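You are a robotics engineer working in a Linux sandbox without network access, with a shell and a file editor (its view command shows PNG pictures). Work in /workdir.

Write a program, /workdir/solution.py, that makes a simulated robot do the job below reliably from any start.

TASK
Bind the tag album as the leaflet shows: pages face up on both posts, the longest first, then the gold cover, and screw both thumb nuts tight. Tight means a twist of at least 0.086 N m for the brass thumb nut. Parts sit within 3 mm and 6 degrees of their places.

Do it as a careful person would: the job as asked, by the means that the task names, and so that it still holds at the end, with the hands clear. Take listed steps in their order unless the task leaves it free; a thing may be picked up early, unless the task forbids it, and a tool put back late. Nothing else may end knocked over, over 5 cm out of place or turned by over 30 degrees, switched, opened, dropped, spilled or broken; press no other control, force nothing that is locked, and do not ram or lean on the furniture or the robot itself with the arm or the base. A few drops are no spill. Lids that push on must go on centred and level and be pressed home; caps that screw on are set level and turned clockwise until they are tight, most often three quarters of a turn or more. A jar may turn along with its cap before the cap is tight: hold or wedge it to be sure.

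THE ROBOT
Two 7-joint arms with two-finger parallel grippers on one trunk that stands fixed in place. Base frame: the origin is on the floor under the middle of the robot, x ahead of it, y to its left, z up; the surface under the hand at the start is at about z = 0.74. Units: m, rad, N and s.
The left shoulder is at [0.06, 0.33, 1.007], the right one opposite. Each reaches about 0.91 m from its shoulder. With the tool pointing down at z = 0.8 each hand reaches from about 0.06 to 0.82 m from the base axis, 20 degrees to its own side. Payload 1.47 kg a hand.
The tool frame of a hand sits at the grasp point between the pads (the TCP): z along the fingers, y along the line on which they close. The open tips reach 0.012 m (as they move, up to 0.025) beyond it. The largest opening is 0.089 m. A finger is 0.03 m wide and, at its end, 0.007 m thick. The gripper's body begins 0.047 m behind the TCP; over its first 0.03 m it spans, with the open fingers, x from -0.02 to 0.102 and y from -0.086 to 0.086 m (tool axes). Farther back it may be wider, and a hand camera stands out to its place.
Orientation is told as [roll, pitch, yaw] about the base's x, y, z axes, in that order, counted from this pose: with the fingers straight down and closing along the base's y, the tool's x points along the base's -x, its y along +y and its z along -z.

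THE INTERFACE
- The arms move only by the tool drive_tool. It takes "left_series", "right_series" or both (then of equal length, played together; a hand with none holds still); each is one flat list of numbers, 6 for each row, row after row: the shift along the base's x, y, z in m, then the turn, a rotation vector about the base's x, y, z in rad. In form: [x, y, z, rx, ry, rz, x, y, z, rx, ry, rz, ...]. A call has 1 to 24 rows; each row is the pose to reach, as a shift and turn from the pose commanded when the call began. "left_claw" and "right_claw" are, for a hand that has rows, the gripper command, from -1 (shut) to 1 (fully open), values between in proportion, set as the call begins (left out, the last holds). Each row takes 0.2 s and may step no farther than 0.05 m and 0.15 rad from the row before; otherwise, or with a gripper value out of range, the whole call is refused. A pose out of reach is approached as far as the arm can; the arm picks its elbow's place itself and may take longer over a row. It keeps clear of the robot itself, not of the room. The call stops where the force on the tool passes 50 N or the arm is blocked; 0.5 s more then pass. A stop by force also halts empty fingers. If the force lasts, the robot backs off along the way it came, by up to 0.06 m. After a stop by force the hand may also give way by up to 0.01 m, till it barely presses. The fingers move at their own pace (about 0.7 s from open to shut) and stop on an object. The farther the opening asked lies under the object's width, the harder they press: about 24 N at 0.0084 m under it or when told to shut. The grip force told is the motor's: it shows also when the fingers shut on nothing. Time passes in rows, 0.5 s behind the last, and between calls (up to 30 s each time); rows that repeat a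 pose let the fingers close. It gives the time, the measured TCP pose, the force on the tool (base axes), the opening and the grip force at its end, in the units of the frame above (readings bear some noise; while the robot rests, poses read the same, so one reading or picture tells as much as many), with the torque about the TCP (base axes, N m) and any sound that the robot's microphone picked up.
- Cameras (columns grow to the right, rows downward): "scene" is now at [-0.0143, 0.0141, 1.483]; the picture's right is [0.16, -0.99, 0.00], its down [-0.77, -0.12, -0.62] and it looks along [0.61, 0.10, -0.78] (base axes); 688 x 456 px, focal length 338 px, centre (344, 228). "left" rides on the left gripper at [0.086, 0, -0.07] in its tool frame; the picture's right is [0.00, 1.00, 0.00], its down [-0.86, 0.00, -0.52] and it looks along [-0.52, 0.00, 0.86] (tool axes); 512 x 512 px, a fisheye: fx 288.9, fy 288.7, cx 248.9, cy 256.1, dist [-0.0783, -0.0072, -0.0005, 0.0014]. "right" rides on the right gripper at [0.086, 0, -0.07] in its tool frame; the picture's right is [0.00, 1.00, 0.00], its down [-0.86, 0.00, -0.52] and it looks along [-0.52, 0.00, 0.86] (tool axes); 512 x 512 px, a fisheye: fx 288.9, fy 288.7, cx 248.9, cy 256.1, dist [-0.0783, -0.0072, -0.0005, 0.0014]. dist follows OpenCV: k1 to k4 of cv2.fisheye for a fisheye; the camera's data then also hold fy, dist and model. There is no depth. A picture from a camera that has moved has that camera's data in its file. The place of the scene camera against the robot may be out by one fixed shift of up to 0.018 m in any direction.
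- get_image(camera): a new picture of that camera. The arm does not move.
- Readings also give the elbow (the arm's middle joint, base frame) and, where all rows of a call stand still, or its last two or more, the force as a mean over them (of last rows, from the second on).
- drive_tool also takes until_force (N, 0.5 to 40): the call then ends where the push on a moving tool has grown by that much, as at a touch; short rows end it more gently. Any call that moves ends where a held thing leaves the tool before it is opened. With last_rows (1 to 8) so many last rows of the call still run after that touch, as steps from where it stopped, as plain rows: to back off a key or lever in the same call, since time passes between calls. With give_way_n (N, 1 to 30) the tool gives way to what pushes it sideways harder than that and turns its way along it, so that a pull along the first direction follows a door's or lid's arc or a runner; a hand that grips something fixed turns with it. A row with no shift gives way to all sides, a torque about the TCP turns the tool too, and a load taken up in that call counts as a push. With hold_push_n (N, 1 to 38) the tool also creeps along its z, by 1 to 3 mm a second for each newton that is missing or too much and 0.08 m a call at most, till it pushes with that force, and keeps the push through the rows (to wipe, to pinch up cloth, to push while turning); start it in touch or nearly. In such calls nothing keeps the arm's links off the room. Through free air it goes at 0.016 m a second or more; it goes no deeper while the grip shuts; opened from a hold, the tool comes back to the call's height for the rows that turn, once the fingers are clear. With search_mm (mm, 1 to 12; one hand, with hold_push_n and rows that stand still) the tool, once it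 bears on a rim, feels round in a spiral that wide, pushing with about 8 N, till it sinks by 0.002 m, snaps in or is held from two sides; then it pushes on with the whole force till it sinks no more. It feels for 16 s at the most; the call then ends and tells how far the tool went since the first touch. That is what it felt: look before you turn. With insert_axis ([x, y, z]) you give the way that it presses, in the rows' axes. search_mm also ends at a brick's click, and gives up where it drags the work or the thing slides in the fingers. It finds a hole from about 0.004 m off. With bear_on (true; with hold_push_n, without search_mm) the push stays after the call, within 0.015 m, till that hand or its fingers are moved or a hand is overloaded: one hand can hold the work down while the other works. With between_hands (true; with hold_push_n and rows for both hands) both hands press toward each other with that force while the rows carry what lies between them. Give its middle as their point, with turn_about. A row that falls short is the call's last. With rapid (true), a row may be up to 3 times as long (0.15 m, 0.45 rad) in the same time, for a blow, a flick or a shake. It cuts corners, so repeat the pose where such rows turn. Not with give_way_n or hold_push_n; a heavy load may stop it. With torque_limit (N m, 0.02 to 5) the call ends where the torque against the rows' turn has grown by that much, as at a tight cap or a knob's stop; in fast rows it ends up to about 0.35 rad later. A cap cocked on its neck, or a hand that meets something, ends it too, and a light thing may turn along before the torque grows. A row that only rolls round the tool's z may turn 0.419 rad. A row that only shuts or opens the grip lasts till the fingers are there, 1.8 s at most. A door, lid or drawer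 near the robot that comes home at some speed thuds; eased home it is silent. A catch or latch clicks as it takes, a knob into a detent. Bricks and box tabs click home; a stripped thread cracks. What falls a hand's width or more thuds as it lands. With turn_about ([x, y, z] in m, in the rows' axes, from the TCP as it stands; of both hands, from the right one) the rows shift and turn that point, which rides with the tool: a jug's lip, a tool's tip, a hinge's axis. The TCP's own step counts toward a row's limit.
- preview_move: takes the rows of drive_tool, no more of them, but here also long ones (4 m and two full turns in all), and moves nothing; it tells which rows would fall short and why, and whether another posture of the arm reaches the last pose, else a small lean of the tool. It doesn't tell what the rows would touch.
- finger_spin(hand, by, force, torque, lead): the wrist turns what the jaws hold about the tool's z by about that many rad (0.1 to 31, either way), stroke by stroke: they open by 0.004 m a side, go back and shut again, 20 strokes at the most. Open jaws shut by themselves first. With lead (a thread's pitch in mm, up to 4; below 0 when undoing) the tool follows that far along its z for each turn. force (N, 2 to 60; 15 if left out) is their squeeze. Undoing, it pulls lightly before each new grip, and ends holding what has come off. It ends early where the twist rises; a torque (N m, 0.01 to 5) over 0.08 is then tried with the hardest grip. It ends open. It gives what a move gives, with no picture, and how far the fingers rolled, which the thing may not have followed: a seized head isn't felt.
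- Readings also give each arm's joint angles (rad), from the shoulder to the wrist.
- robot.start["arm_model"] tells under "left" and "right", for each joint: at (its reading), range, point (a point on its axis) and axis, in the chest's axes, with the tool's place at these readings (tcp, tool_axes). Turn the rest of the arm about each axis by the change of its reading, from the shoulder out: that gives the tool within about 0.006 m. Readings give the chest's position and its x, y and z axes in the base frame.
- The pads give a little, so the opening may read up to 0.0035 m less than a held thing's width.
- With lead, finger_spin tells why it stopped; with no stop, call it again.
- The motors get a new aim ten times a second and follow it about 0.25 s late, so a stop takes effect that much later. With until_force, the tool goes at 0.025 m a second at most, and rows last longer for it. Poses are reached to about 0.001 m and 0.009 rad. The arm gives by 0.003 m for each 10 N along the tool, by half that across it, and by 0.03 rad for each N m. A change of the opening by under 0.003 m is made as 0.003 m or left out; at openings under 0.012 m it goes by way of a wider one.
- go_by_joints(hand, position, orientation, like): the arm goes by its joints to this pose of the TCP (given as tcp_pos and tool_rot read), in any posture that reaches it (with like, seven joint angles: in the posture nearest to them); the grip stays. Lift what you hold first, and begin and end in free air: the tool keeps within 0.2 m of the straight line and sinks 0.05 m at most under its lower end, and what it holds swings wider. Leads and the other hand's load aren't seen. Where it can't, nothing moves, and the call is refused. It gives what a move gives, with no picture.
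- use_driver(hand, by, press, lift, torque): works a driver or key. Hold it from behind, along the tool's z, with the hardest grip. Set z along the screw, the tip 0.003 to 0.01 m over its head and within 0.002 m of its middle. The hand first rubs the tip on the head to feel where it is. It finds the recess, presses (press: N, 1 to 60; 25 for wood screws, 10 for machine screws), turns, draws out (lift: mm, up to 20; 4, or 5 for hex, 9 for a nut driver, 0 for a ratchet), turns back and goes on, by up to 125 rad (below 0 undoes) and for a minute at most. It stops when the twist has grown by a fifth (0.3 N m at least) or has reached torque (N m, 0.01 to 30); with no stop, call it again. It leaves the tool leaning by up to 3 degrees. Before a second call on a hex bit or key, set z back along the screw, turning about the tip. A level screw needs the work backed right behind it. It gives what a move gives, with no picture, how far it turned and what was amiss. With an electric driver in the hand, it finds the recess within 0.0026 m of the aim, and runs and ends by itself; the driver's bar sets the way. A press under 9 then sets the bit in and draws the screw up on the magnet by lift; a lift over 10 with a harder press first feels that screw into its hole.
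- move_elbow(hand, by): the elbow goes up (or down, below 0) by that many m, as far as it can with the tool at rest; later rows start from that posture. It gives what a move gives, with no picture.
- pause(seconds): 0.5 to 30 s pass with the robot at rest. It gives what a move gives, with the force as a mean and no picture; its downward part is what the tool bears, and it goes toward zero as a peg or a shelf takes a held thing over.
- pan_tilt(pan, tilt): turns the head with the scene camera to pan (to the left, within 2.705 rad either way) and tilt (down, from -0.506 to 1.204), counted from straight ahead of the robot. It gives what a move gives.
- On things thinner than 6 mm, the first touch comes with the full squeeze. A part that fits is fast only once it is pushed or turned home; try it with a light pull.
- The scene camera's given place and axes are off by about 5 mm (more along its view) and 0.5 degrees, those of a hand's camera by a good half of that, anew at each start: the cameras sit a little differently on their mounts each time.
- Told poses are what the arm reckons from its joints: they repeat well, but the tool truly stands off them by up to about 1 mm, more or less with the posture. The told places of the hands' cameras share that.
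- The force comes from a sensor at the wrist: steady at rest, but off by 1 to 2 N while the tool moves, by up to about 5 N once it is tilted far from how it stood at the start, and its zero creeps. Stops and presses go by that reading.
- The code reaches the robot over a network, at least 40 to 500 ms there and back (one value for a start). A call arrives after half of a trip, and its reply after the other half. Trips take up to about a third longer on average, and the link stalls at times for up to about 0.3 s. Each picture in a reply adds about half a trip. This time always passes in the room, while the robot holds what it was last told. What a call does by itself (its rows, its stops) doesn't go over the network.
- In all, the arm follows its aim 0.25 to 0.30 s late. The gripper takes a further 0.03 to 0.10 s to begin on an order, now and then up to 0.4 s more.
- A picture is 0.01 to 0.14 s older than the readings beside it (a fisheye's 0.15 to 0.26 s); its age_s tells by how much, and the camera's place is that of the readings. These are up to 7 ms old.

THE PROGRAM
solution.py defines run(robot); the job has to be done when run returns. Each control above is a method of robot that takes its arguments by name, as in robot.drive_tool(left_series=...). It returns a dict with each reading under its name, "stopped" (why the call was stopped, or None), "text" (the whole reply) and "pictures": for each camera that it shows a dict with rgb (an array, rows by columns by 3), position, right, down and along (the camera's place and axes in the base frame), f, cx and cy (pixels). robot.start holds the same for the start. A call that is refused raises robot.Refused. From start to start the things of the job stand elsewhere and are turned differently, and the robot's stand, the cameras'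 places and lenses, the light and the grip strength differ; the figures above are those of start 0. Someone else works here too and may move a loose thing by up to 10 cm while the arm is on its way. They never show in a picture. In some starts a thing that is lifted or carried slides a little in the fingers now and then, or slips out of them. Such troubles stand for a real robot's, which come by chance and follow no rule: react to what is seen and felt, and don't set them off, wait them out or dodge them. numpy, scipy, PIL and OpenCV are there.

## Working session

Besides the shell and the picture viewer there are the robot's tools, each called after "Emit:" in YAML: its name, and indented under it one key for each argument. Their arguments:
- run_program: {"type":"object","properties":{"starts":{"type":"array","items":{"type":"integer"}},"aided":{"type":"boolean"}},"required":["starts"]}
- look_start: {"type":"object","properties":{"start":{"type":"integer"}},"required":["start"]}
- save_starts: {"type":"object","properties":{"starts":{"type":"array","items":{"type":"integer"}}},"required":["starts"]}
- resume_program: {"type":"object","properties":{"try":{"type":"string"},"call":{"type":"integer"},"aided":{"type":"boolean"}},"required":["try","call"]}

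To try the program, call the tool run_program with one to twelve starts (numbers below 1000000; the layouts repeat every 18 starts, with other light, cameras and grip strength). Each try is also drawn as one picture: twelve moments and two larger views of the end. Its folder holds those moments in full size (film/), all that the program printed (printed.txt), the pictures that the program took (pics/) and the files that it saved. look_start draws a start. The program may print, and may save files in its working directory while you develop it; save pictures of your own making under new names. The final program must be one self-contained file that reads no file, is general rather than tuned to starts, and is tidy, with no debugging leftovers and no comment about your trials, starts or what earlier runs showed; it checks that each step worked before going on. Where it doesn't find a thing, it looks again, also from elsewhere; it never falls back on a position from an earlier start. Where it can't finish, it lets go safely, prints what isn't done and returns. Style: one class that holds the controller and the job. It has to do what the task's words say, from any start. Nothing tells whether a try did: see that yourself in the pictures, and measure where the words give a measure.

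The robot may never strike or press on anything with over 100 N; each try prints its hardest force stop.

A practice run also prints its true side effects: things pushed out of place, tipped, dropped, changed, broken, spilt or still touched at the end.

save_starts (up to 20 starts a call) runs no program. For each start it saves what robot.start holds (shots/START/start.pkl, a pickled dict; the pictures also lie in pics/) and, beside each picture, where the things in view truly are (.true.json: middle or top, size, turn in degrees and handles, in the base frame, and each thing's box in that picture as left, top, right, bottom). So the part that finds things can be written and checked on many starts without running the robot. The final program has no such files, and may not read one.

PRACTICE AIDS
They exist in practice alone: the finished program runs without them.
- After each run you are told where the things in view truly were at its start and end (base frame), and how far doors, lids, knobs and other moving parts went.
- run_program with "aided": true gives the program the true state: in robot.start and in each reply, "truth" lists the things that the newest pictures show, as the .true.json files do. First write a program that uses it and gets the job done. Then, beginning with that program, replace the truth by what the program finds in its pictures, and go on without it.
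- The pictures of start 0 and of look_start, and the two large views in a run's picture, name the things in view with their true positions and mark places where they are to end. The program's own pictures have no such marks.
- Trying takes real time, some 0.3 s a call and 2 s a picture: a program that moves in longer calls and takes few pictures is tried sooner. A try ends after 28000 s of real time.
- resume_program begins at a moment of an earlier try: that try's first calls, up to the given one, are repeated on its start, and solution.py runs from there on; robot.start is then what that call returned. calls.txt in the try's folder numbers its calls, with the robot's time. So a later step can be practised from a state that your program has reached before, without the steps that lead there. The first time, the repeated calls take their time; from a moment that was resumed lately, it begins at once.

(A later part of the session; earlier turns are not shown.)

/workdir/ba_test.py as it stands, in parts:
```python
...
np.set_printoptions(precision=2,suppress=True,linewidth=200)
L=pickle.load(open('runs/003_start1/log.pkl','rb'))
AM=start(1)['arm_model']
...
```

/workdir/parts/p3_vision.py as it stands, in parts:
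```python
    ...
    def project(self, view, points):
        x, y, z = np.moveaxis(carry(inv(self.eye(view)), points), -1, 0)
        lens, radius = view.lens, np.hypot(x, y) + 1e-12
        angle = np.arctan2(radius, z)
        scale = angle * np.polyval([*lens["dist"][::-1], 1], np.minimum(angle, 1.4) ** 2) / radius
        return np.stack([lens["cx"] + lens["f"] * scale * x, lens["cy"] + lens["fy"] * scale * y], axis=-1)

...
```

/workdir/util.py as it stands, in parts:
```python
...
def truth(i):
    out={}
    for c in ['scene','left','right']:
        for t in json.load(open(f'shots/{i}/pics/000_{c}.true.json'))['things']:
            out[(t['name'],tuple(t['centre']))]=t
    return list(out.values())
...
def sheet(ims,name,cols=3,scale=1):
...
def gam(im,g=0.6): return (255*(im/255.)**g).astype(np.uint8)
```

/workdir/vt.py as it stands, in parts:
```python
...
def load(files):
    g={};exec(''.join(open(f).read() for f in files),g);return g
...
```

```bash
cd /workdir && cat parts/p3_vision.py
```

```text
    # ---------------------------------------------------------------- cameras

    def nominal_mount(self, hand):
        picture = self.robot.start["pictures"][hand]
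        camera = frame(picture["position"])
        axes = np.column_stack([picture[axis] for axis in ("right", "down", "along")])
        camera[:3, :3] = Rotation.from_matrix(axes).as_matrix()
        return inv(self.tool(hand)) @ camera

    def look(self, hand):
        """A hand camera's picture, balanced on the table's colour, with the gripper masked out."""
        lens = self.robot.get_image(camera=hand)["pictures"][hand]
        rgb = lens["rgb"].astype(np.float32)
        rows, columns = np.indices(rgb.shape[:2])
        clear = (np.hypot(columns - lens["cx"], rows - lens["cy"]) < 272) & (rows < 410)
        view = Record(hand=hand, lens=lens, rgb=rgb, tool=self.tool(hand), clear=clear.astype(np.float32))
        opening = self.state[hand + "_width"]
        for side in (-1, 1):
            for thickness, reach in ((0.009, self.tip_depth(opening) + 0.001), (0.016, 0.003), (0.05, -0.018)):
                box = [(x, side * (opening / 2 + y), z) for x in (-0.017, 0.017)
                       for y in (-0.0005, thickness) for z in (-0.045, reach)]
                self.hide(view, carry(view.tool, box))
        if hand not in self.balance:
            ground = self.overhead(view, self.table[hand])
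            tints = self.tone(ground.rgb[ground.clear & (ground.rgb.min(axis=2) > 50)])[:, :2]
            cast = np.array([-0.06, 0.01])
            for window in (0.2, 0.1, 0.05):
                cast = np.median(tints[norm(tints - cast, axis=1) < window], axis=0)
            self.balance[hand] = np.exp([-cast[0], 0, -cast[1]]).astype(np.float32)
        view.rgb = cv2.GaussianBlur(rgb, (0, 0), 0.6) * self.balance[hand]
        return view

    def eye(self, view):
        return view.tool @ self.mount[view.hand]

    def project(self, view, points):
        x, y, z = np.moveaxis(carry(inv(self.eye(view)), points), -1, 0)
        lens, radius = view.lens, np.hypot(x, y) + 1e-12
        angle = np.arctan2(radius, z)
        scale = angle * np.polyval([*lens["dist"][::-1], 1], np.minimum(angle, 1.4) ** 2) / radius
        return np.stack([lens["cx"] + lens["f"] * scale * x, lens["cy"] + lens["fy"] * scale * y], axis=-1)

    def hide(self, view, corners):
        """Masks out the convex body with these corners."""
        points = np.linspace(corners[:, None], corners[None, :], 5).reshape(-1, 3)
        hull = cv2.convexHull(np.round(self.project(view, points)).astype(np.int32))
        cv2.fillConvexPoly(view.clear, hull, 0)

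    def sample(self, view, points):
        """The colours at these points of the room, and which of them are in clear view."""
        shape = points.shape[:-1]
        pixels = self.project(view, points).astype(np.float32).reshape(shape[0], -1, 2)
        rgb = cv2.remap(view.rgb, pixels, None, cv2.INTER_LINEAR)
        clear = cv2.remap(view.clear, pixels, None, cv2.INTER_LINEAR)
        return rgb.reshape(*shape, 3), clear.reshape(shape) > 0.99

    @staticmethod
    def tone(rgb):
        """Tint and (down-weighted) brightness, both logarithmic."""
        red, green, blue = np.moveaxis(np.log(rgb + 8), -1, 0)
        return np.stack([red - green, blue - green, (red + green + blue) / 6], axis=-1)

    def overhead(self, view, height, cell=0.003):
        """The picture redrawn as a map of the level plane at this height."""
        eye = self.eye(view)
        above = eye[2, 3] - height
        count = int((1.3 * above + 0.03) / cell)
        steps = np.arange(-2 * count, 2 * count) * cell / 2
        x, y = np.meshgrid(*(eye[:2, 3] + 0.9 * above * eye[:2, 2])[:, None] + steps)
        points = np.dstack([x, y, np.full_like(x, height)])
        rgb, clear = self.sample(view, points)
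        points, rgb, clear = (cv2.resize(layer, None, fx=0.5, fy=0.5, interpolation=cv2.INTER_AREA)
                              for layer in (points, rgb, clear.astype(np.float32)))
        return Record(points=points, rgb=rgb, clear=clear > 0.99, cell=cell)

    # ---------------------------------------------------------------- outlines

    @staticmethod
    def corners(leaf):
        end, half = leaf.length - MARGIN, WIDTH / 2
        return np.array([(-MARGIN, -half, 0), (end - CHAMFER, -half, 0), (end, CHAMFER - half, 0),
                         (end, half - CHAMFER, 0), (end - CHAMFER, half, 0), (-MARGIN, half, 0)])

    @staticmethod
    def inset(leaf, points):
        """How far these points of the leaf's frame lie inside its outline."""
        side = WIDTH / 2 - np.abs(points[..., 1])
        end = leaf.length - MARGIN - points[..., 0]
        return np.minimum.reduce([side, end, points[..., 0] + MARGIN, (side + end - CHAMFER) / np.sqrt(2)])

    def leaf_shape(self, leaf):
        """The outline in short pieces with their outward directions, and points of the face."""
        corners, rim, outward = self.corners(leaf), [], []
        for first, last in zip(corners, np.roll(corners, -1, axis=0)):
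            along = (last - first) / norm(last - first)
            count = max(1, round(norm(last - first) / 0.012))
            rim.append(np.linspace(first + 0.002 * along, last - 0.002 * along, 10 * count))
            outward.append(np.tile((along[1], -along[0], 0), (10 * count, 1)))
        face = np.mgrid[-MARGIN:leaf.length:0.0013, -WIDTH:WIDTH:0.0013, 0:1].reshape(3, -1).T
        from_hole = np.hypot(face[:, 0], np.abs(face[:, 1]) - POST_SIDE)
        return Record(rim=np.vstack(rim).reshape(-1, 10, 3), outward=np.vstack(outward).reshape(-1, 10, 3),
                      face=face, depth=np.minimum(self.inset(leaf, face), from_hole - 0.003))

    def find_edges(self, view, pose, shape, reach):
        """Where each piece of the outline truly lies, looking this far to either side of it."""
        rim, outward = carry(pose, shape.rim), shape.outward @ pose[:3, :3].T
        step = 0.4 * norm(rim - self.eye(view)[:3, 3], axis=2).mean() / view.lens["f"]
        count = int(reach / step) + 8
        offsets = np.arange(-count, count + 1) * step
        rgb, clear = self.sample(view, rim[:, :, None] + offsets[:, None] * outward[:, :, None])
        face = carry(pose, shape.face[shape.depth > reach + 0.0005])
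        face_rgb, face_clear = self.sample(view, face)
        face, face_tone = face[face_clear], self.tone(face_rgb[face_clear])
        seen = np.flatnonzero(clear[:, :, count - 7:count + 8].all(axis=(1, 2)) & (len(face) > 20))
        pieces, found = [], []
        for piece in seen:
            palette = face_tone[np.argsort(norm(face - rim[piece].mean(axis=0), axis=1))[:90]]
            gaps = ((self.tone(rgb[piece])[:, :, None] - palette) ** 2).sum(axis=3)
            belongs = np.exp(-np.partition(gaps, 1, axis=2)[:, :, 1] / 0.14 ** 2).mean(axis=0)
            drop = ndimage.correlate1d(belongs, np.r_[np.ones(7), 0, -np.ones(7)] / 7, mode="nearest")
            slope = norm(ndimage.gaussian_filter1d(rgb[piece], 1.0, axis=1, order=1), axis=2)
            slope = np.sqrt(slope).mean(axis=0)
            at = 3 + np.argmax(drop[3:-8])
            if drop[at] < 0.3:
                continue
            at += np.argmax(slope[at - 2:at + 6]) - 2
            before, peak, after = slope[at - 1:at + 2]
            shift = np.clip((after - before) / max(2 * (2 * peak - before - after), 1e-6), -0.5, 0.5)
            pieces.append(piece)
            found.append(rim[piece] + (offsets[at] + shift * step) * outward[piece])
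        pixels = self.project(view, np.reshape(found, (-1, *rim.shape[1:])))
        across = (pixels[:, -1] - pixels[:, 0])[:, ::-1] * (1, -1)
        return Record(view=view, rim=shape.rim[pieces], pixels=pixels, seen=len(seen),
                      across=across / norm(across, axis=1, keepdims=True))

    def misfit(self, edges, pose):
        """The distance in pixels of each found piece from the outline at this pose."""
        gaps = self.project(edges.view, carry(pose, edges.rim)) - edges.pixels
        return (gaps.mean(axis=1) * edges.across).sum(axis=1)

    def fit_leaf(self, view, leaf, guess, reach=0.005, rise=0.006, tilt=0.05):
        """The leaf's pose near this guess; rise and tilt tell how unsure its height and lean are."""
        shape, change = self.leaf_shape(leaf), np.zeros(6)
        middle = frame((leaf.length / 2 - MARGIN, 0, 0))
        slack = np.array([0.01, 0.01, rise, tilt, tilt, 0.2])

        def moved(by):
            return guess @ middle @ frame(*(by * slack).reshape(2, 3)) @ inv(middle)

        for span, scale in ((reach, 2.0), (0.6 * reach, 1.0), (0.0015, 0.5)):
            edges = self.find_edges(view, moved(change), shape, span)
            if len(edges.rim) < 6:
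                return None
            change = least_squares(lambda by: np.r_[self.soften(self.misfit(edges, moved(by)) / scale), by],
                                   change, max_nfev=25).x
        pose = moved(change)
        rgb, clear = self.sample(view, carry(pose, shape.face[shape.depth > 0.002]))
        good = np.abs(self.misfit(edges, pose)) < 1.0
        if clear.sum() < 50 or norm(self.tone(rgb[clear].mean(axis=0))[:2] - leaf.tint) > 1.2 * leaf.spread:
            return None
        return Record(pose=pose, edges=edges, support=good.sum(), quality=good.sum() / edges.seen,
                      spine=(good & (edges.rim[:, :, 0].max(axis=1) < 0.001 - MARGIN)).sum())

    @staticmethod
    def soften(errors):
        return np.sign(errors) * np.sqrt(np.log1p(errors ** 2))

    def spot_leaf(self, view, leaf):
        """Searches the whole picture for this leaf; gives its best fit or None."""
        guesses = []
        for height in (THICK, REST_TOP + THICK):
            ground = self.overhead(view, self.table[view.hand] + height)
            tint = self.tone(cv2.GaussianBlur(ground.rgb, (0, 0), 1.1))[..., :2]
            likeness = np.exp(-0.5 * (norm(tint - leaf.tint, axis=2) / leaf.spread) ** 2)
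            likeness = np.where(ground.clear, likeness, 0.35).astype(np.float32)
            patch = np.mgrid[-30:31, -30:31, 0:1][[1, 0, 2], :, :, 0].transpose(1, 2, 0) * ground.cell
            to_holes = frame((MARGIN - leaf.length / 2, 0, 0))
            yaws, scores = np.arange(0, np.pi, np.pi / 36), []
            for yaw in yaws:
                inset = self.inset(leaf, carry(inv(frame(turn=(0, 0, yaw)) @ to_holes), patch))
                inside, around = inset > 0, (inset <= 0) & (inset > -0.009)
                scores.append(cv2.filter2D(likeness, -1, inside / inside.sum() - 0.8 * around / around.sum()))
            best = np.max(scores, axis=0)
            for row, column in np.argwhere((best == ndimage.maximum_filter(best, 15)) & (best > 0.3)):
                yaw = yaws[np.argmax([score[row, column] for score in scores])]
                guesses += [(best[row, column], frame(ground.points[row, column], (0, 0, yaw + flip)) @ to_holes)
                            for flip in (0, np.pi)]
        fits = []
        for _, guess in sorted(guesses, key=lambda entry: -entry[0])[:8]:
            fit = self.fit_leaf(view, leaf, guess, 0.007, 0.01, 0.1)
            fit = fit and self.fit_leaf(view, leaf, fit.pose, 0.004)
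            if fit and fit.quality > 0.65 and fit.support >= 12 and self.lies_low(view.hand, leaf, fit.pose):
                fits.append(fit)
        return max(fits, key=lambda fit: fit.quality * fit.support, default=None)

    def lies_low(self, hand, leaf, pose):
        heights = carry(pose, self.corners(leaf))[:, 2] - self.table[hand]
        return -0.015 < heights.min() < 0.035 and pose[2, 2] > 0.85

    def fit_mount(self, hand, leaf, views, pose):
        """Corrects the camera's place on the hand from several views of one leaf at rest."""
        fits = [self.fit_leaf(view, leaf, pose, 0.008) for view in views]
        fits = [fit and self.fit_leaf(view, leaf, fit.pose, 0.003) for view, fit in zip(views, fits)]
        if not all(fit and fit.quality > 0.65 for fit in fits):
            return None
        nominal = self.mount[hand]

        def errors(change):
            self.mount[hand] = nominal @ frame(change[:3] * 0.002, change[3:6] * 0.004)
            place = pose @ frame(change[6:9] * 0.01, change[9:12] * 0.05)
            wobble = change[12:].reshape(-1, 3) * 0.00012
            gaps = [self.misfit(fit.edges, frame(shift) @ place) for fit, shift in zip(fits, wobble)]
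            return np.r_[np.concatenate(gaps) / 0.4, change]

        result = least_squares(errors, np.zeros(12 + 3 * len(fits)), loss="soft_l1")
        if np.percentile(np.abs(errors(result.x)), 85) > 2:
            self.mount[hand] = nominal
            return None
        return pose @ frame(result.x[6:9] * 0.01, result.x[9:12] * 0.05)
```

```bash
cd /workdir && cat vt.py util.py base_dev.py && cat t1.py && ls runs runs/008_start3
```

```text
from util import *
import glob,time,sys
np.set_printoptions(precision=2,suppress=True,linewidth=200)
def load(files):
    g={};exec(''.join(open(f).read() for f in files),g);return g
G=load(sorted(glob.glob('parts/p*.py')));globals().update({k:v for k,v in G.items() if not k.startswith('__')})
class Fake:
    def __init__(s,i): s.start=start(i%18)
    def get_image(s,camera): return {'pictures':{camera:s.pic}}
def binder(i): return AlbumBinder(Fake(i))
def view(b,l): b.robot.pic=l['pic'];b.state=l['st'];return b.look(l['cam'])
KEY=['album back','red album','green album','white album','blue album','pink album','gold album']
def tpose(T,k):
    t=[t for t in T if KEY[k] in t['name']][0]
    z=t['centre'][2]+.0012 if k else .7425
    if k and abs(z-.7582)<.0005:z=.7584
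    return frame((*t['centre'][:2],z),(0,0,np.radians(t['yaw'])))@frame((MARGIN-LEAVES[k].length/2,0,0))
def err(P,Q,k):
    m=frame((LEAVES[k].length/2-MARGIN,0,0));d=inv(Q@m)@P@m;return np.r_[d[:3,3]*1e3,np.degrees(turn_of(d))]
def draw(b,v,fits,sc=2):
    im=cv2.resize(gam(np.clip(v.rgb,0,255),.75),None,fx=sc,fy=sc,interpolation=cv2.INTER_CUBIC)
    for leaf,f in fits:
        if f is None: continue
        a=np.linspace(0,6.28,16);H=np.vstack([np.c_[.003*np.cos(a),s*.017+.003*np.sin(a),0*a] for s in(-1,1)])
        for p in b.project(v,carry(f.pose,np.vstack([b.leaf_shape(leaf).rim.reshape(-1,3)[::2],H]))): cv2.circle(im,tuple(int(round(x)) for x in (p+.5)*sc-.5),0,(0,255,255),-1)
        for p,m in zip(f.edges.pixels.mean(1),b.misfit(f.edges,f.pose)): cv2.circle(im,tuple(int(round(x)) for x in (p+.5)*sc-.5),2,(0,255,0) if abs(m)<1 else (255,0,255),-1)
    return im
import json,pickle,numpy as np
def truth(i):
    out={}
    for c in ['scene','left','right']:
        for t in json.load(open(f'shots/{i}/pics/000_{c}.true.json'))['things']:
            out[(t['name'],tuple(t['centre']))]=t
    return list(out.values())
def start(i): return pickle.load(open(f'shots/{i}/start.pkl','rb'))
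import cv2
def sheet(ims,name,cols=3,scale=1):
    ims=[cv2.resize(i,None,fx=scale,fy=scale,interpolation=cv2.INTER_CUBIC if scale>1 else cv2.INTER_AREA) if scale!=1 else i for i in ims]
    H=max(i.shape[0] for i in ims);W=max(i.shape[1] for i in ims)
    rows=(len(ims)+cols-1)//cols
    o=np.zeros((rows*H,cols*W,3),np.uint8)
    for k,i in enumerate(ims):
        if i.ndim==2:i=np.dstack([i]*3)
        o[k//cols*H:k//cols*H+i.shape[0],k%cols*W:k%cols*W+i.shape[1]]=np.clip(i,0,255)
    cv2.imwrite(f'my/{name}.png',o[...,::-1])
def project(pic,P):
    R=np.array([pic['right'],pic['down'],pic['along']]);q=(P-np.array(pic['position']))@R.T
    if 'dist' not in pic:
        return np.stack([pic['cx']+pic['f']*q[...,0]/q[...,2],pic['cy']+pic['f']*q[...,1]/q[...,2]],-1)
    r=np.hypot(q[...,0],q[...,1])+1e-12;t=np.arctan2(r,q[...,2]);k=pic['dist']
    td=t*(1+k[0]*t**2+k[1]*t**4+k[2]*t**6+k[3]*t**8)
    return np.stack([pic['cx']+pic['f']*td*q[...,0]/r,pic['cy']+pic['fy']*td*q[...,1]/r],-1)
def ortho(pic,c,yaw,hx,hy,res):
    u=np.arange(-hx,hx,res);v=np.arange(hy,-hy,-res);U,V=np.meshgrid(u,v)
    P=np.stack([c[0]+U*np.cos(yaw)-V*np.sin(yaw),c[1]+U*np.sin(yaw)+V*np.cos(yaw),0*U+c[2]],-1)
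    m=project(pic,P).astype(np.float32)
    return cv2.remap(pic['rgb'],m[...,0],m[...,1],cv2.INTER_CUBIC)
def gam(im,g=0.6): return (255*(im/255.)**g).astype(np.uint8)
import numpy as np, pickle, time, os
from scipy.spatial.transform import Rotation as Rot
DOWN = np.diag([-1.0, 1.0, -1.0])
def upright(yaw): return Rot.from_euler('z', yaw).as_matrix() @ DOWN
class Dev:
    def __init__(s, robot):
        s.r = robot; s.st = robot.start; s.log = []
    def pose(s, h):
        return np.array(s.st[h+'_tcp_pos']), Rot.from_euler('xyz', s.st[h+'_tool_rot']).as_matrix() @ DOWN
    def call(s, name, **k):
        out = getattr(s.r, name)(**k)
        if 'left_tcp_pos' in out: s.st = out
        return out
    def show(s, h, tag=''):
        st = s.st
        print(tag, 't', st['time'], h, st[h+'_tcp_pos'], st[h+'_tool_rot'], 'F', st[h+'_contact_force'], 'T', st[h+'_wrist_torque'], 'w', st[h+'_width'], st[h+'_grasp_force'], st[h+'_joint angles'], st['stopped'], list(st.get('pictures', {})))
    def move(s, h, p, R=None, turn=None, claw=None, step=0.03, hold=0, **k):
        p0, R0 = s.pose(h)
        d = np.array(p) - p0
        rv = np.zeros(3) if R is None else Rot.from_matrix(R @ R0.T).as_rotvec()
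        if turn is not None: rv = np.array([0, 0, turn])
        n = max(1, int(np.ceil(max(np.linalg.norm(d)/step, np.linalg.norm(rv)/0.14))))
        rows = [np.r_[d, rv]*min(i+1, n)/n for i in range(n+hold)]
        a = {h+'_series': [float(x) for x in np.ravel(rows)]}
        if claw is not None: a[h+'_claw'] = claw
        return s.call('drive_tool', **a, **k)
    def pic(s, cam, tag=''):
        out = s.call('get_image', camera=cam)
        s.log.append(dict(tag=tag, cam=cam, pic=dict(out['pictures'][cam]), st={k: v for k, v in s.st.items() if k != 'pictures'}, truth=out.get('truth')))
        return out
    def save(s):
        pickle.dump(s.log, open('log.pkl', 'wb'))
    def truth(s, key):
        return [t for t in s.st['truth'] if key in t['name']]
    def tell(s, *keys):
        print('   ', [(t['name'].split()[0], t['centre'], t['yaw'], t['tilt']) for k in keys for t in s.truth(k)])
def frame(t):
    y = np.radians(t['yaw']); return np.array(t['centre']), y, np.array([np.cos(y), np.sin(y), 0]), np.array([-np.sin(y), np.cos(y), 0])
def tail(o): return o['text'].split('head pan')[-1].split(']', 1)[-1]
PARK = {'left': [0.42, 0.36, 0.9], 'right': [0.42, -0.32, 0.9]}
from vt import *
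for r in sorted(glob.glob('runs/008*')):
    i=int(r.split('start')[1]);b=binder(i);T=truth(i);L=pickle.load(open(r+'/log.pkl','rb'))
    for h,k in(('left',3),('right',1)):
        v=view(b,[l for l in L if l['cam']==h][0]);t=time.time();out=[]
        for j in range(7):
            f=b.spot_leaf(v,LEAVES[j])
            if j==k:P=f.pose
            if f:
                e=err(f.pose,tpose(T,j),j);out.append('%d:q%.2f/%d %.0fmm %.0f/%.0fdeg'%(j,f.quality,f.support,norm(e[:3]),norm(e[3:5]),e[5]))
        print(i,h,' | '.join(out),'%.1fs'%(time.time()-t))
        m0=b.mount[h];P=b.fit_mount(h,LEAVES[k],[view(b,l) for l in L if l['cam']==h and l['tag'].startswith('cal')],P)
        if P is None: print('CAL FAIL');continue
        d=inv(m0)@b.mount[h];print('   mount',d[:3,3]*1e3,turn_of(d)*1e3,'leaf',err(P,tpose(T,k),k))
        for l in L:
            if l['cam']==h and l['tag'].startswith('near'):
                j=[n for n in range(7) if l['tag'][5:] in KEY[n]][0];v=view(b,l);f=b.fit_leaf(v,LEAVES[j],tpose(T,j))
                print('     ',j,*((err(f.pose,tpose(T,j),j),'q%.2f'%f.quality,f.support,f.spine,'rms %.2f'%np.std(b.misfit(f.edges,f.pose))) if f else [None]))
runs:
002_start0
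003_start1
004_start1
005_start1
006_start1
007_start1
008_start11
008_start12
008_start17
008_start3
008_start5
008_start6

runs/008_start3:
calls.txt
film
film.png
log.pkl
pics
printed.txt
solution.py
```

View /workdir/start0/pics/000_scene.png

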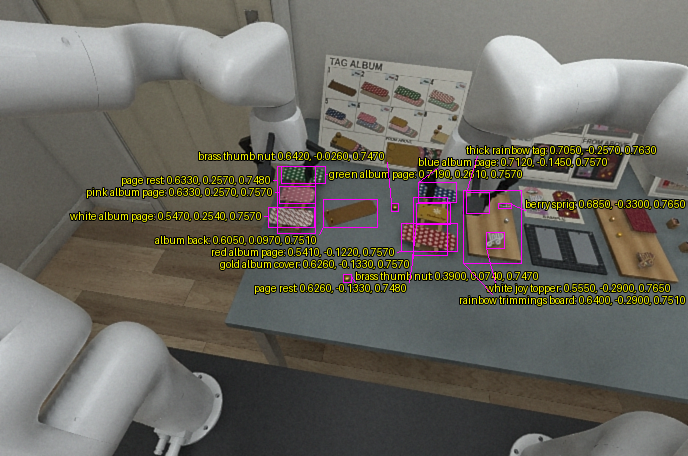

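```bash
cd /workdir && python3 -c "
from util import *
for i in range(18):
    T=truth(i)
    print(i, ' | '.join('%s %.3f,%.3f %d'%(' '.join(t['name'].split()[:2]),t['centre'][0],t['centre'][1],t['yaw']) for t in T if any(k in t['name'] for k in ['back','nut','green','white a','red album','blue album','leaflet'])))
print()
for t in truth(0): print({k:v for k,v in t.items() if k!='box'})
"; cat runs/004_start1/solution.py | tail -60
```

```text
0 album back 0.605,0.097 -59 | red album 0.541,-0.122 -98 | green album 0.719,0.261 -88 | white album 0.547,0.254 -88 | blue album 0.712,-0.145 -98 | brass thumb 0.390,0.074 51 | brass thumb 0.642,-0.026 168
1 album back 0.570,0.098 -95 | red album 0.507,-0.119 -90 | green album 0.660,0.279 -90 | white album 0.488,0.280 -90 | blue album 0.679,-0.118 -90 | brass thumb 0.479,0.038 -18 | brass thumb 0.616,-0.195 153
2 album back 0.593,0.024 -114 | red album 0.481,-0.175 -91 | green album 0.622,0.199 -87 | white album 0.450,0.189 -87 | blue album 0.653,-0.179 -91 | brass thumb 0.375,0.003 29 | brass thumb 0.706,-0.008 -177
3 album back 0.585,0.019 -102 | red album 0.550,-0.173 -95 | green album 0.651,0.189 -82 | white album 0.481,0.166 -82 | blue album 0.721,-0.187 -95 | brass thumb 0.667,0.060 154 | brass thumb 0.513,0.029 -119
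4 album back 0.634,0.028 -112 | red album 0.536,-0.180 -96 | green album 0.682,0.216 -74 | white album 0.517,0.168 -74 | blue album 0.707,-0.196 -96 | brass thumb 0.482,0.021 -97 | brass thumb 0.424,-0.003 -126
5 album back 0.610,0.007 -82 | red album 0.446,-0.172 -91 | green album 0.704,0.182 -92 | white album 0.532,0.188 -92 | blue album 0.618,-0.176 -91 | brass thumb 0.771,0.042 -113 | brass thumb 0.505,0.031 -162
6 album back 0.621,-0.135 -93 | red album 0.558,-0.318 -93 | green album 0.716,0.000 -97 | white album 0.545,0.020 -97 | blue album 0.730,-0.328 -93 | brass thumb 0.709,-0.131 -128 | brass thumb 0.510,-0.206 -148
7 album back 0.519,-0.031 -88 | red album 0.509,-0.220 -90 | green album 0.650,0.173 -90 | white album 0.478,0.175 -90 | blue album 0.681,-0.220 -90 | brass thumb 0.397,-0.144 -138 | brass thumb 0.406,-0.056 -66
8 album back 0.626,0.010 -77 | red album 0.491,-0.153 -98 | green album 0.717,0.163 -93 | white album 0.545,0.171 -93 | blue album 0.661,-0.178 -98 | brass thumb 0.521,-0.011 -14 | brass thumb 0.715,0.014 -33
9 album back 0.598,-0.040 -79 | red album 0.562,-0.278 -92 | green album 0.709,0.111 -93 | white album 0.537,0.120 -93 | blue album 0.734,-0.285 -92 | brass thumb 0.678,-0.192 -72 | brass thumb 0.752,-0.013 83
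10 album back 0.624,0.042 -78 | red album 0.483,-0.152 -102 | green album 0.734,0.215 -85 | white album 0.562,0.200 -85 | blue album 0.651,-0.189 -102 | brass thumb 0.526,0.068 87 | brass thumb 0.671,-0.078 -46
11 album back 0.602,0.001 -71 | red album 0.518,-0.178 -92 | green album 0.732,0.147 -100 | white album 0.563,0.178 -100 | blue album 0.690,-0.183 -92 | brass thumb 0.474,0.054 -32 | brass thumb 0.831,0.218 -27
12 album back 0.539,0.061 -90 | red album 0.416,-0.087 -111 | green album 0.683,0.226 -91 | white album 0.511,0.230 -91 | blue album 0.576,-0.149 -111 | brass thumb 0.611,-0.006 180 | brass thumb 0.401,0.128 -55
13 album back 0.523,-0.066 -81 | red album 0.502,-0.234 -85 | green album 0.623,0.138 -76 | white album 0.456,0.095 -76 | blue album 0.673,-0.218 -85 | brass thumb 0.601,-0.124 23 | brass thumb 0.653,-0.103 150
14 album back 0.581,-0.043 -88 | red album 0.477,-0.232 -85 | green album 0.669,0.158 -91 | white album 0.497,0.160 -91 | blue album 0.648,-0.215 -85 | brass thumb 0.670,-0.015 151 | brass thumb 0.484,-0.047 -152
15 album back 0.535,-0.054 -105 | red album 0.454,-0.267 -87 | green album 0.636,0.105 -92 | white album 0.465,0.111 -92 | blue album 0.626,-0.257 -87 | brass thumb 0.636,0.007 -127 | brass thumb 0.620,-0.062 -88
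16 album back 0.562,-0.054 -91 | red album 0.467,-0.208 -91 | green album 0.680,0.151 -82 | white album 0.510,0.126 -82 | blue album 0.639,-0.211 -91 | brass thumb 0.684,-0.080 -26 | brass thumb 0.460,-0.093 145
17 album back 0.649,-0.083 -87 | red album 0.600,-0.260 -99 | green album 0.676,0.089 -101 | white album 0.507,0.121 -101 | blue album 0.770,-0.286 -99 | brass thumb 0.527,-0.091 100 | brass thumb 0.673,-0.351 7

{'name': 'album back', 'centre': [0.605, 0.097, 0.751], 'size': [0.152, 0.056, 0.023], 'yaw': -59.0, 'tilt': 0, 'foot_top_z': [0.74, 0.763]}
{'name': 'red album page', 'centre': [0.541, -0.122, 0.757], 'size': [0.141, 0.056, 0.002], 'yaw': -98.0, 'tilt': 0, 'foot_top_z': [0.756, 0.758]}
{'name': 'green album page', 'centre': [0.719, 0.261, 0.757], 'size': [0.13, 0.056, 0.002], 'yaw': -88.0, 'tilt': 0, 'foot_top_z': [0.756, 0.758]}
{'name': 'white album page', 'centre': [0.547, 0.254, 0.757], 'size': [0.119, 0.056, 0.002], 'yaw': -88.0, 'tilt': 0, 'foot_top_z': [0.756, 0.758]}
{'name': 'blue album page', 'centre': [0.712, -0.145, 0.757], 'size': [0.108, 0.056, 0.002], 'yaw': -98.0, 'tilt': 0, 'foot_top_z': [0.756, 0.758]}
{'name': 'pink album page', 'centre': [0.633, 0.257, 0.757], 'size': [0.097, 0.056, 0.002], 'yaw': -88.0, 'tilt': 0, 'foot_top_z': [0.756, 0.758]}
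{'name': 'gold album cover', 'centre': [0.626, -0.133, 0.757], 'size': [0.086, 0.056, 0.002], 'yaw': -98.0, 'tilt': 0, 'foot_top_z': [0.756, 0.758]}
{'name': 'brass thumb nut', 'centre': [0.39, 0.074, 0.747], 'size': [0.018, 0.018, 0.014], 'yaw': 51.0, 'tilt': 0, 'foot_top_z': [0.74, 0.754]}
{'name': 'brass thumb nut', 'centre': [0.642, -0.026, 0.747], 'size': [0.018, 0.018, 0.014], 'yaw': 168.0, 'tilt': 0, 'foot_top_z': [0.74, 0.754]}
{'name': 'page rest', 'centre': [0.633, 0.257, 0.748], 'size': [0.068, 0.25, 0.016], 'yaw': -88.0, 'tilt': 0, 'foot_top_z': [0.74, 0.756]}
{'name': 'white joy topper', 'centre': [0.555, -0.29, 0.765], 'size': [0.049, 0.052, 0.005], 'yaw': -90.0, 'tilt': 0, 'foot_top_z': [0.762, 0.767]}
{'name': 'page rest', 'centre': [0.626, -0.133, 0.748], 'size': [0.068, 0.25, 0.016], 'yaw': -98.0, 'tilt': 0, 'foot_top_z': [0.74, 0.756]}
{'name': 'rainbow trimmings board', 'centre': [0.64, -0.29, 0.751], 'size': [0.13, 0.26, 0.022], 'yaw': -90.0, 'tilt': 0, 'foot_top_z': [0.74, 0.762]}
{'name': 'silver jewel', 'centre': [0.63, -0.33, 0.765], 'size': [0.012, 0.012, 0.006], 'yaw': -90.0, 'tilt': 0, 'foot_top_z': [0.762, 0.769]}
{'name': 'thick rainbow tag', 'centre': [0.705, -0.257, 0.763], 'size': [0.058, 0.106, 0.002], 'yaw': -90.0, 'tilt': 0, 'foot_top_z': [0.762, 0.764]}
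{'name': 'berry sprig', 'centre': [0.685, -0.33, 0.765], 'size': [0.035, 0.015, 0.005], 'yaw': -90.0, 'tilt': 0, 'foot_top_z': [0.762, 0.767]}
        print(tag, 't', st['time'], h, st[h+'_tcp_pos'], st[h+'_tool_rot'], 'F', st[h+'_contact_force'], 'T', st[h+'_wrist_torque'], 'w', st[h+'_width'], st[h+'_grasp_force'], st[h+'_joint angles'], st['stopped'], list(st.get('pictures', {})))
    def move(s, h, p, R=None, turn=None, claw=None, step=0.03, hold=0, **k):
        p0, R0 = s.pose(h)
        d = np.array(p) - p0
        rv = np.zeros(3) if R is None else Rot.from_matrix(R @ R0.T).as_rotvec()
        if turn is not None: rv = np.array([0, 0, turn])
        n = max(1, int(np.ceil(max(np.linalg.norm(d)/step, np.linalg.norm(rv)/0.14))))
        rows = [np.r_[d, rv]*min(i+1, n)/n for i in range(n+hold)]
        a = {h+'_series': [float(x) for x in np.ravel(rows)]}
        if claw is not None: a[h+'_claw'] = claw
        return s.call('drive_tool', **a, **k)
    def pic(s, cam, tag=''):
        out = s.call('get_image', camera=cam)
        s.log.append(dict(tag=tag, cam=cam, pic=dict(out['pictures'][cam]), st={k: v for k, v in s.st.items() if k != 'pictures'}, truth=out.get('truth')))
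        return out
    def save(s):
        pickle.dump(s.log, open('log.pkl', 'wb'))
    def truth(s, key):
        return [t for t in s.st['truth'] if key in t['name']]
    def tell(s, *keys):
        print('   ', [(t['name'].split()[0], t['centre'], t['yaw'], t['tilt']) for k in keys for t in s.truth(k)])
def frame(t):
    y = np.radians(t['yaw']); return np.array(t['centre']), y, np.array([np.cos(y), np.sin(y), 0]), np.array([-np.sin(y), np.cos(y), 0])
def tail(o): return o['text'].split('head pan')[-1].split('\n', 1)[-1]
PARK = {'left': [0.42, 0.36, 0.9], 'right': [0.42, -0.32, 0.9]}
def run(robot):
    d = Dev(robot)
    o = d.call('go_by_joints', hand='right', position=PARK['right'], orientation=[0, 0, -1.57], like=[0, 0, 0, 2.3, 0, 0.8, -1.57]); d.show('right'); print(tail(o))
    o = d.call('go_by_joints', hand='left', position=PARK['left'], orientation=[0, 0, -1.57], like=[0, 0, 0, 2.3, 0, 0.8, 1.57]); d.show('left'); print(tail(o))
    for k, (name, h) in enumerate([('red', 'right'), ('green', 'left'), ('white album', 'left'), ('blue', 'right'), ('pink', 'left'), ('gold', 'right')]):
        t = d.truth(name)[0]; c, yaw, ux, uy = frame(t)
        d.move(h, c + [0, 0, 0.06], upright(yaw), claw=0.5); d.pic(h, 'hover '+name)
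        g = np.r_[c[:2], 0.756 - 0.0045 + 0.0215]
        d.move(h, g, upright(yaw), step=0.005, until_force=4)
        d.move(h, g, upright(yaw), claw=0.2, hold=4); d.show(h, 'grip')
        d.move(h, g + [0, 0, 0.03], upright(yaw), step=0.01)
        b, byaw, bx, by = frame(d.truth('back')[0])
        q = b - bx*(0.152 - t['size'][0])/2; q[2] = g[2] + 0.03
        d.move(h, q + 0.025*bx, upright(byaw))
        q[2] = g[2] + 0.012
        d.move(h, q + 0.025*bx, upright(byaw)); d.pic(h, 'near '+name)
        d.move(h, q, upright(byaw), step=0.01); d.move(h, q, upright(byaw), step=0.01); d.show(h, 'over'); d.pic(h, 'over '+name)
        q[2] = 0.763 + 0.002*k
        d.move(h, q, upright(byaw), step=0.002, until_force=4); d.show(h, 'set'); d.tell(name, 'back')
        d.move(h, d.pose(h)[0], claw=0.5, hold=3)
        d.move(h, q + [0, 0, 0.05]); d.pic(h, 'after '+name); d.tell(name, 'back')
        d.move(h, PARK[h], upright(-1.57)); d.show(h, 'park')
    h = 'left'
    n = max(d.truth('thumb'), key=lambda t: t['centre'][1]); c = np.array(n['centre'])
    d.move(h, np.r_[c[:2], 0.82], upright(-1.57), claw=-0.3); d.pic(h, 'nut')
    g = np.r_[c[:2], 0.74 + 0.0247 + 0.003]
    d.move(h, g, upright(-1.57), step=0.005, until_force=4); d.move(h, g, upright(-1.57)); d.pic(h, 'nutlow')
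    d.move(h, g, upright(-1.57), claw=-0.75, hold=4); d.show(h, 'grip')
    d.move(h, g + [0, 0, 0.035], upright(-1.57)); d.pic(h, 'nutheld'); d.tell('thumb')
    b, byaw, bx, by = frame(d.truth('back')[0])
    q = b - 0.063*bx - 0.017*by; q[2] = g[2] + 0.035
    d.move(h, q + 0.02*bx, upright(byaw)); d.pic(h, 'nutnear')
    q[2] = g[2] + 0.027
    d.move(h, q, upright(byaw)); d.move(h, q, upright(byaw)); d.pic(h, 'nutover'); d.show(h, 'over'); print(q); d.tell('thumb', 'back')
    d.save()
```

```bash
cd /workdir && python3 -c "
from util import *
L=pickle.load(open('runs/004_start1/log.pkl','rb'))
print([(l['tag'],l['cam']) for l in L])
sel=['hover red','near red','over red','after red','hover green','near green','hover blue','near blue','near gold']
sheet([gam([l for l in L if l['tag']==s][0]['pic']['rgb'],.75) for s in sel],'a',3,1)
sel=['over gold','after gold','nut','nutlow','nutheld','nutnear','nutover']
sheet([gam([l for l in L if l['tag']==s][0]['pic']['rgb'],.75) for s in sel],'b',4,1)
"
```

```text
[('hover red', 'right'), ('near red', 'right'), ('over red', 'right'), ('after red', 'right'), ('hover green', 'left'), ('near green', 'left'), ('over green', 'left'), ('after green', 'left'), ('hover white album', 'left'), ('near white album', 'left'), ('over white album', 'left'), ('after white album', 'left'), ('hover blue', 'right'), ('near blue', 'right'), ('over blue', 'right'), ('after blue', 'right'), ('hover pink', 'left'), ('near pink', 'left'), ('over pink', 'left'), ('after pink', 'left'), ('hover gold', 'right'), ('near gold', 'right'), ('over gold', 'right'), ('after gold', 'right'), ('nut', 'left'), ('nutlow', 'left'), ('nutheld', 'left'), ('nutnear', 'left'), ('nutover', 'left')]
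```

View /workdir/my/a.png

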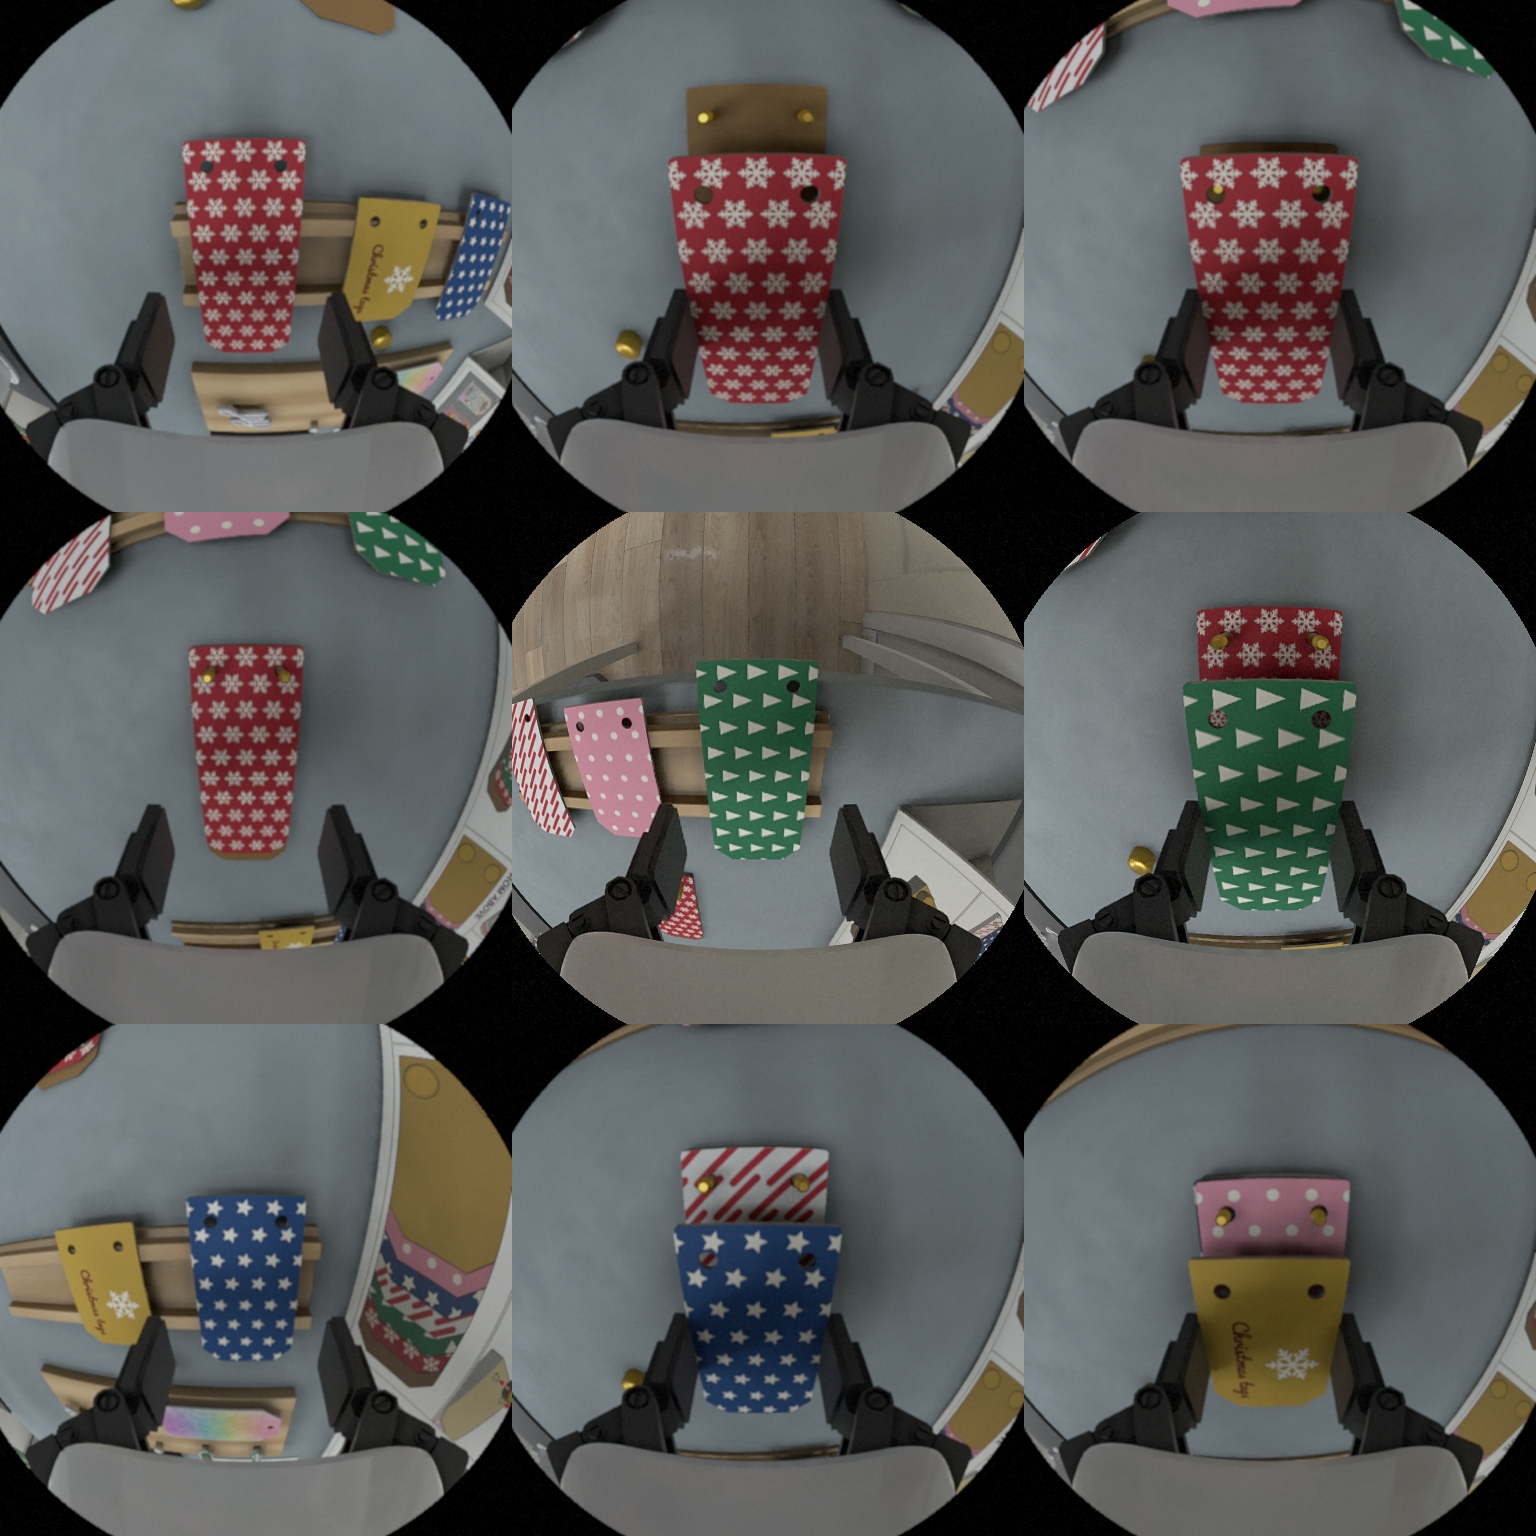

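View /workdir/my/b.png

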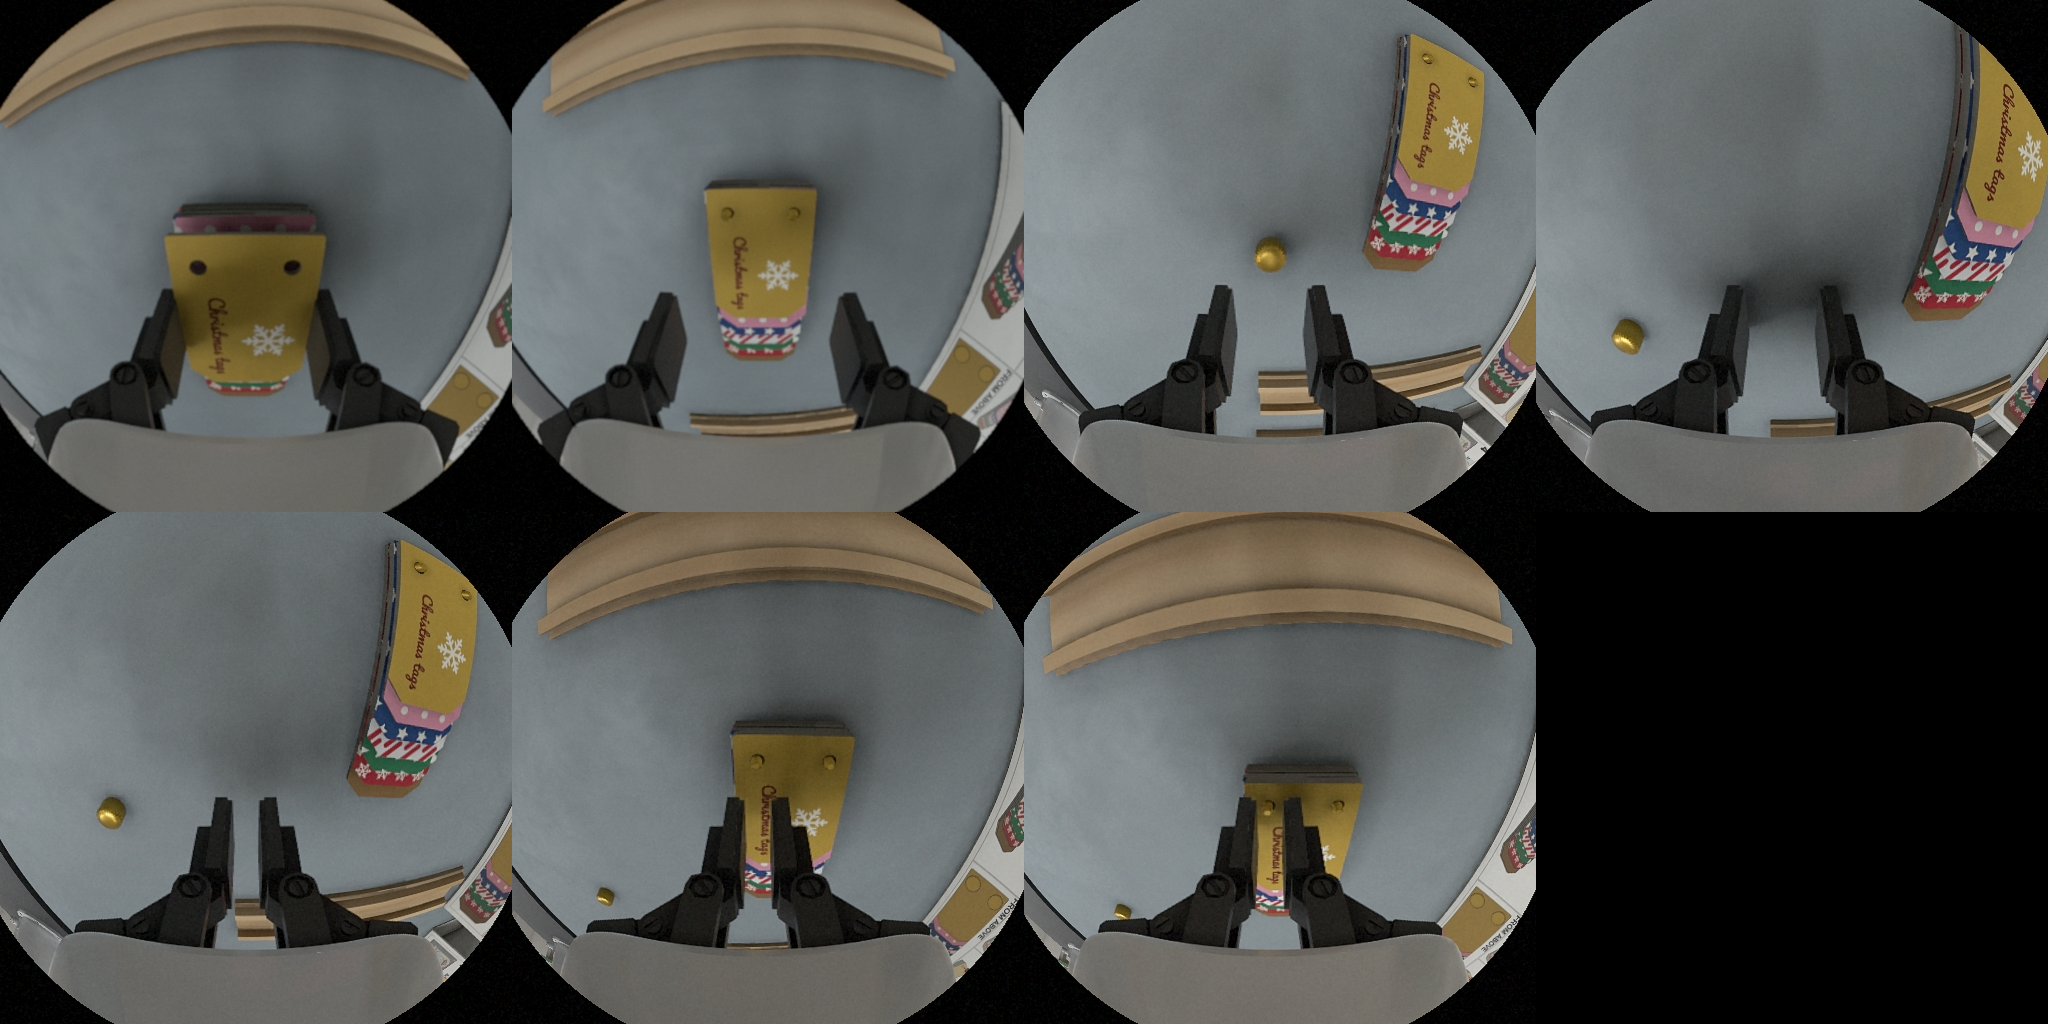

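```bash
cd /workdir && cat > t3.py <<'E'
from vt import *
ims=[]
for r in ['runs/003_start1','runs/005_start1','runs/006_start1']+sorted(glob.glob('runs/008*')):
    try:L=pickle.load(open(r+'/log.pkl','rb'))
    except Exception as e: print(r,e);continue
    print(r,[l['tag'] for l in L][-8:])
    for l in L:
        if 'nut' in l['tag'] or '005' in r or '006' in r:
            if l['cam']=='scene':continue
            T=[t for t in l['truth'] or [] if 'thumb' in t['name']]
            if not T: continue
            c=min([np.array(t['centre']) for t in T],key=lambda c:norm(c-l['pic']['position']))
            p=project(l['pic'],c);h=int(.022*290/norm(c-l['pic']['position']))
            im=cv2.getRectSubPix(l['pic']['rgb'],(2*h,2*h),tuple(map(float,p)))
            im=cv2.resize(gam(im,.7),(300,300),interpolation=cv2.INTER_CUBIC);cv2.putText(im,r[5:]+l['tag'],(2,14),0,.45,(255,255,255));ims.append(im)
sheet(ims,'a',6)
E
python3 t3.py
```

```text
runs/003_start1 ['pre', 'grip', 'lift', 'near', 'near', 'over', 'set', 'after']
runs/005_start1 ['nutlow', 'nutheld', 'nutnear', 'nutover', 'set', 'spin', 'spin']
runs/006_start1 ['', '', '', '', '', '']
runs/008_start11 ['cal red', 'cal red', 'cal red', 'cal red', 'cal red', 'near gold', 'near blue', 'near back']
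runs/008_start12 ['cal red', 'cal red', 'cal red', 'cal red', 'cal red', 'near gold', 'near blue', 'near back']
runs/008_start17 ['cal red', 'cal red', 'cal red', 'cal red', 'near gold', 'near blue', 'near back', 'nut']
runs/008_start3 ['cal red', 'cal red', 'cal red', 'cal red', 'cal red', 'near gold', 'near blue', 'near back']
runs/008_start5 ['cal red', 'cal red', 'cal red', 'cal red', 'cal red', 'near gold', 'near blue', 'near back']
runs/008_start6 ['cal red', 'cal red', 'cal red', 'near gold', 'near blue', 'near back', 'nut', 'nut']
```

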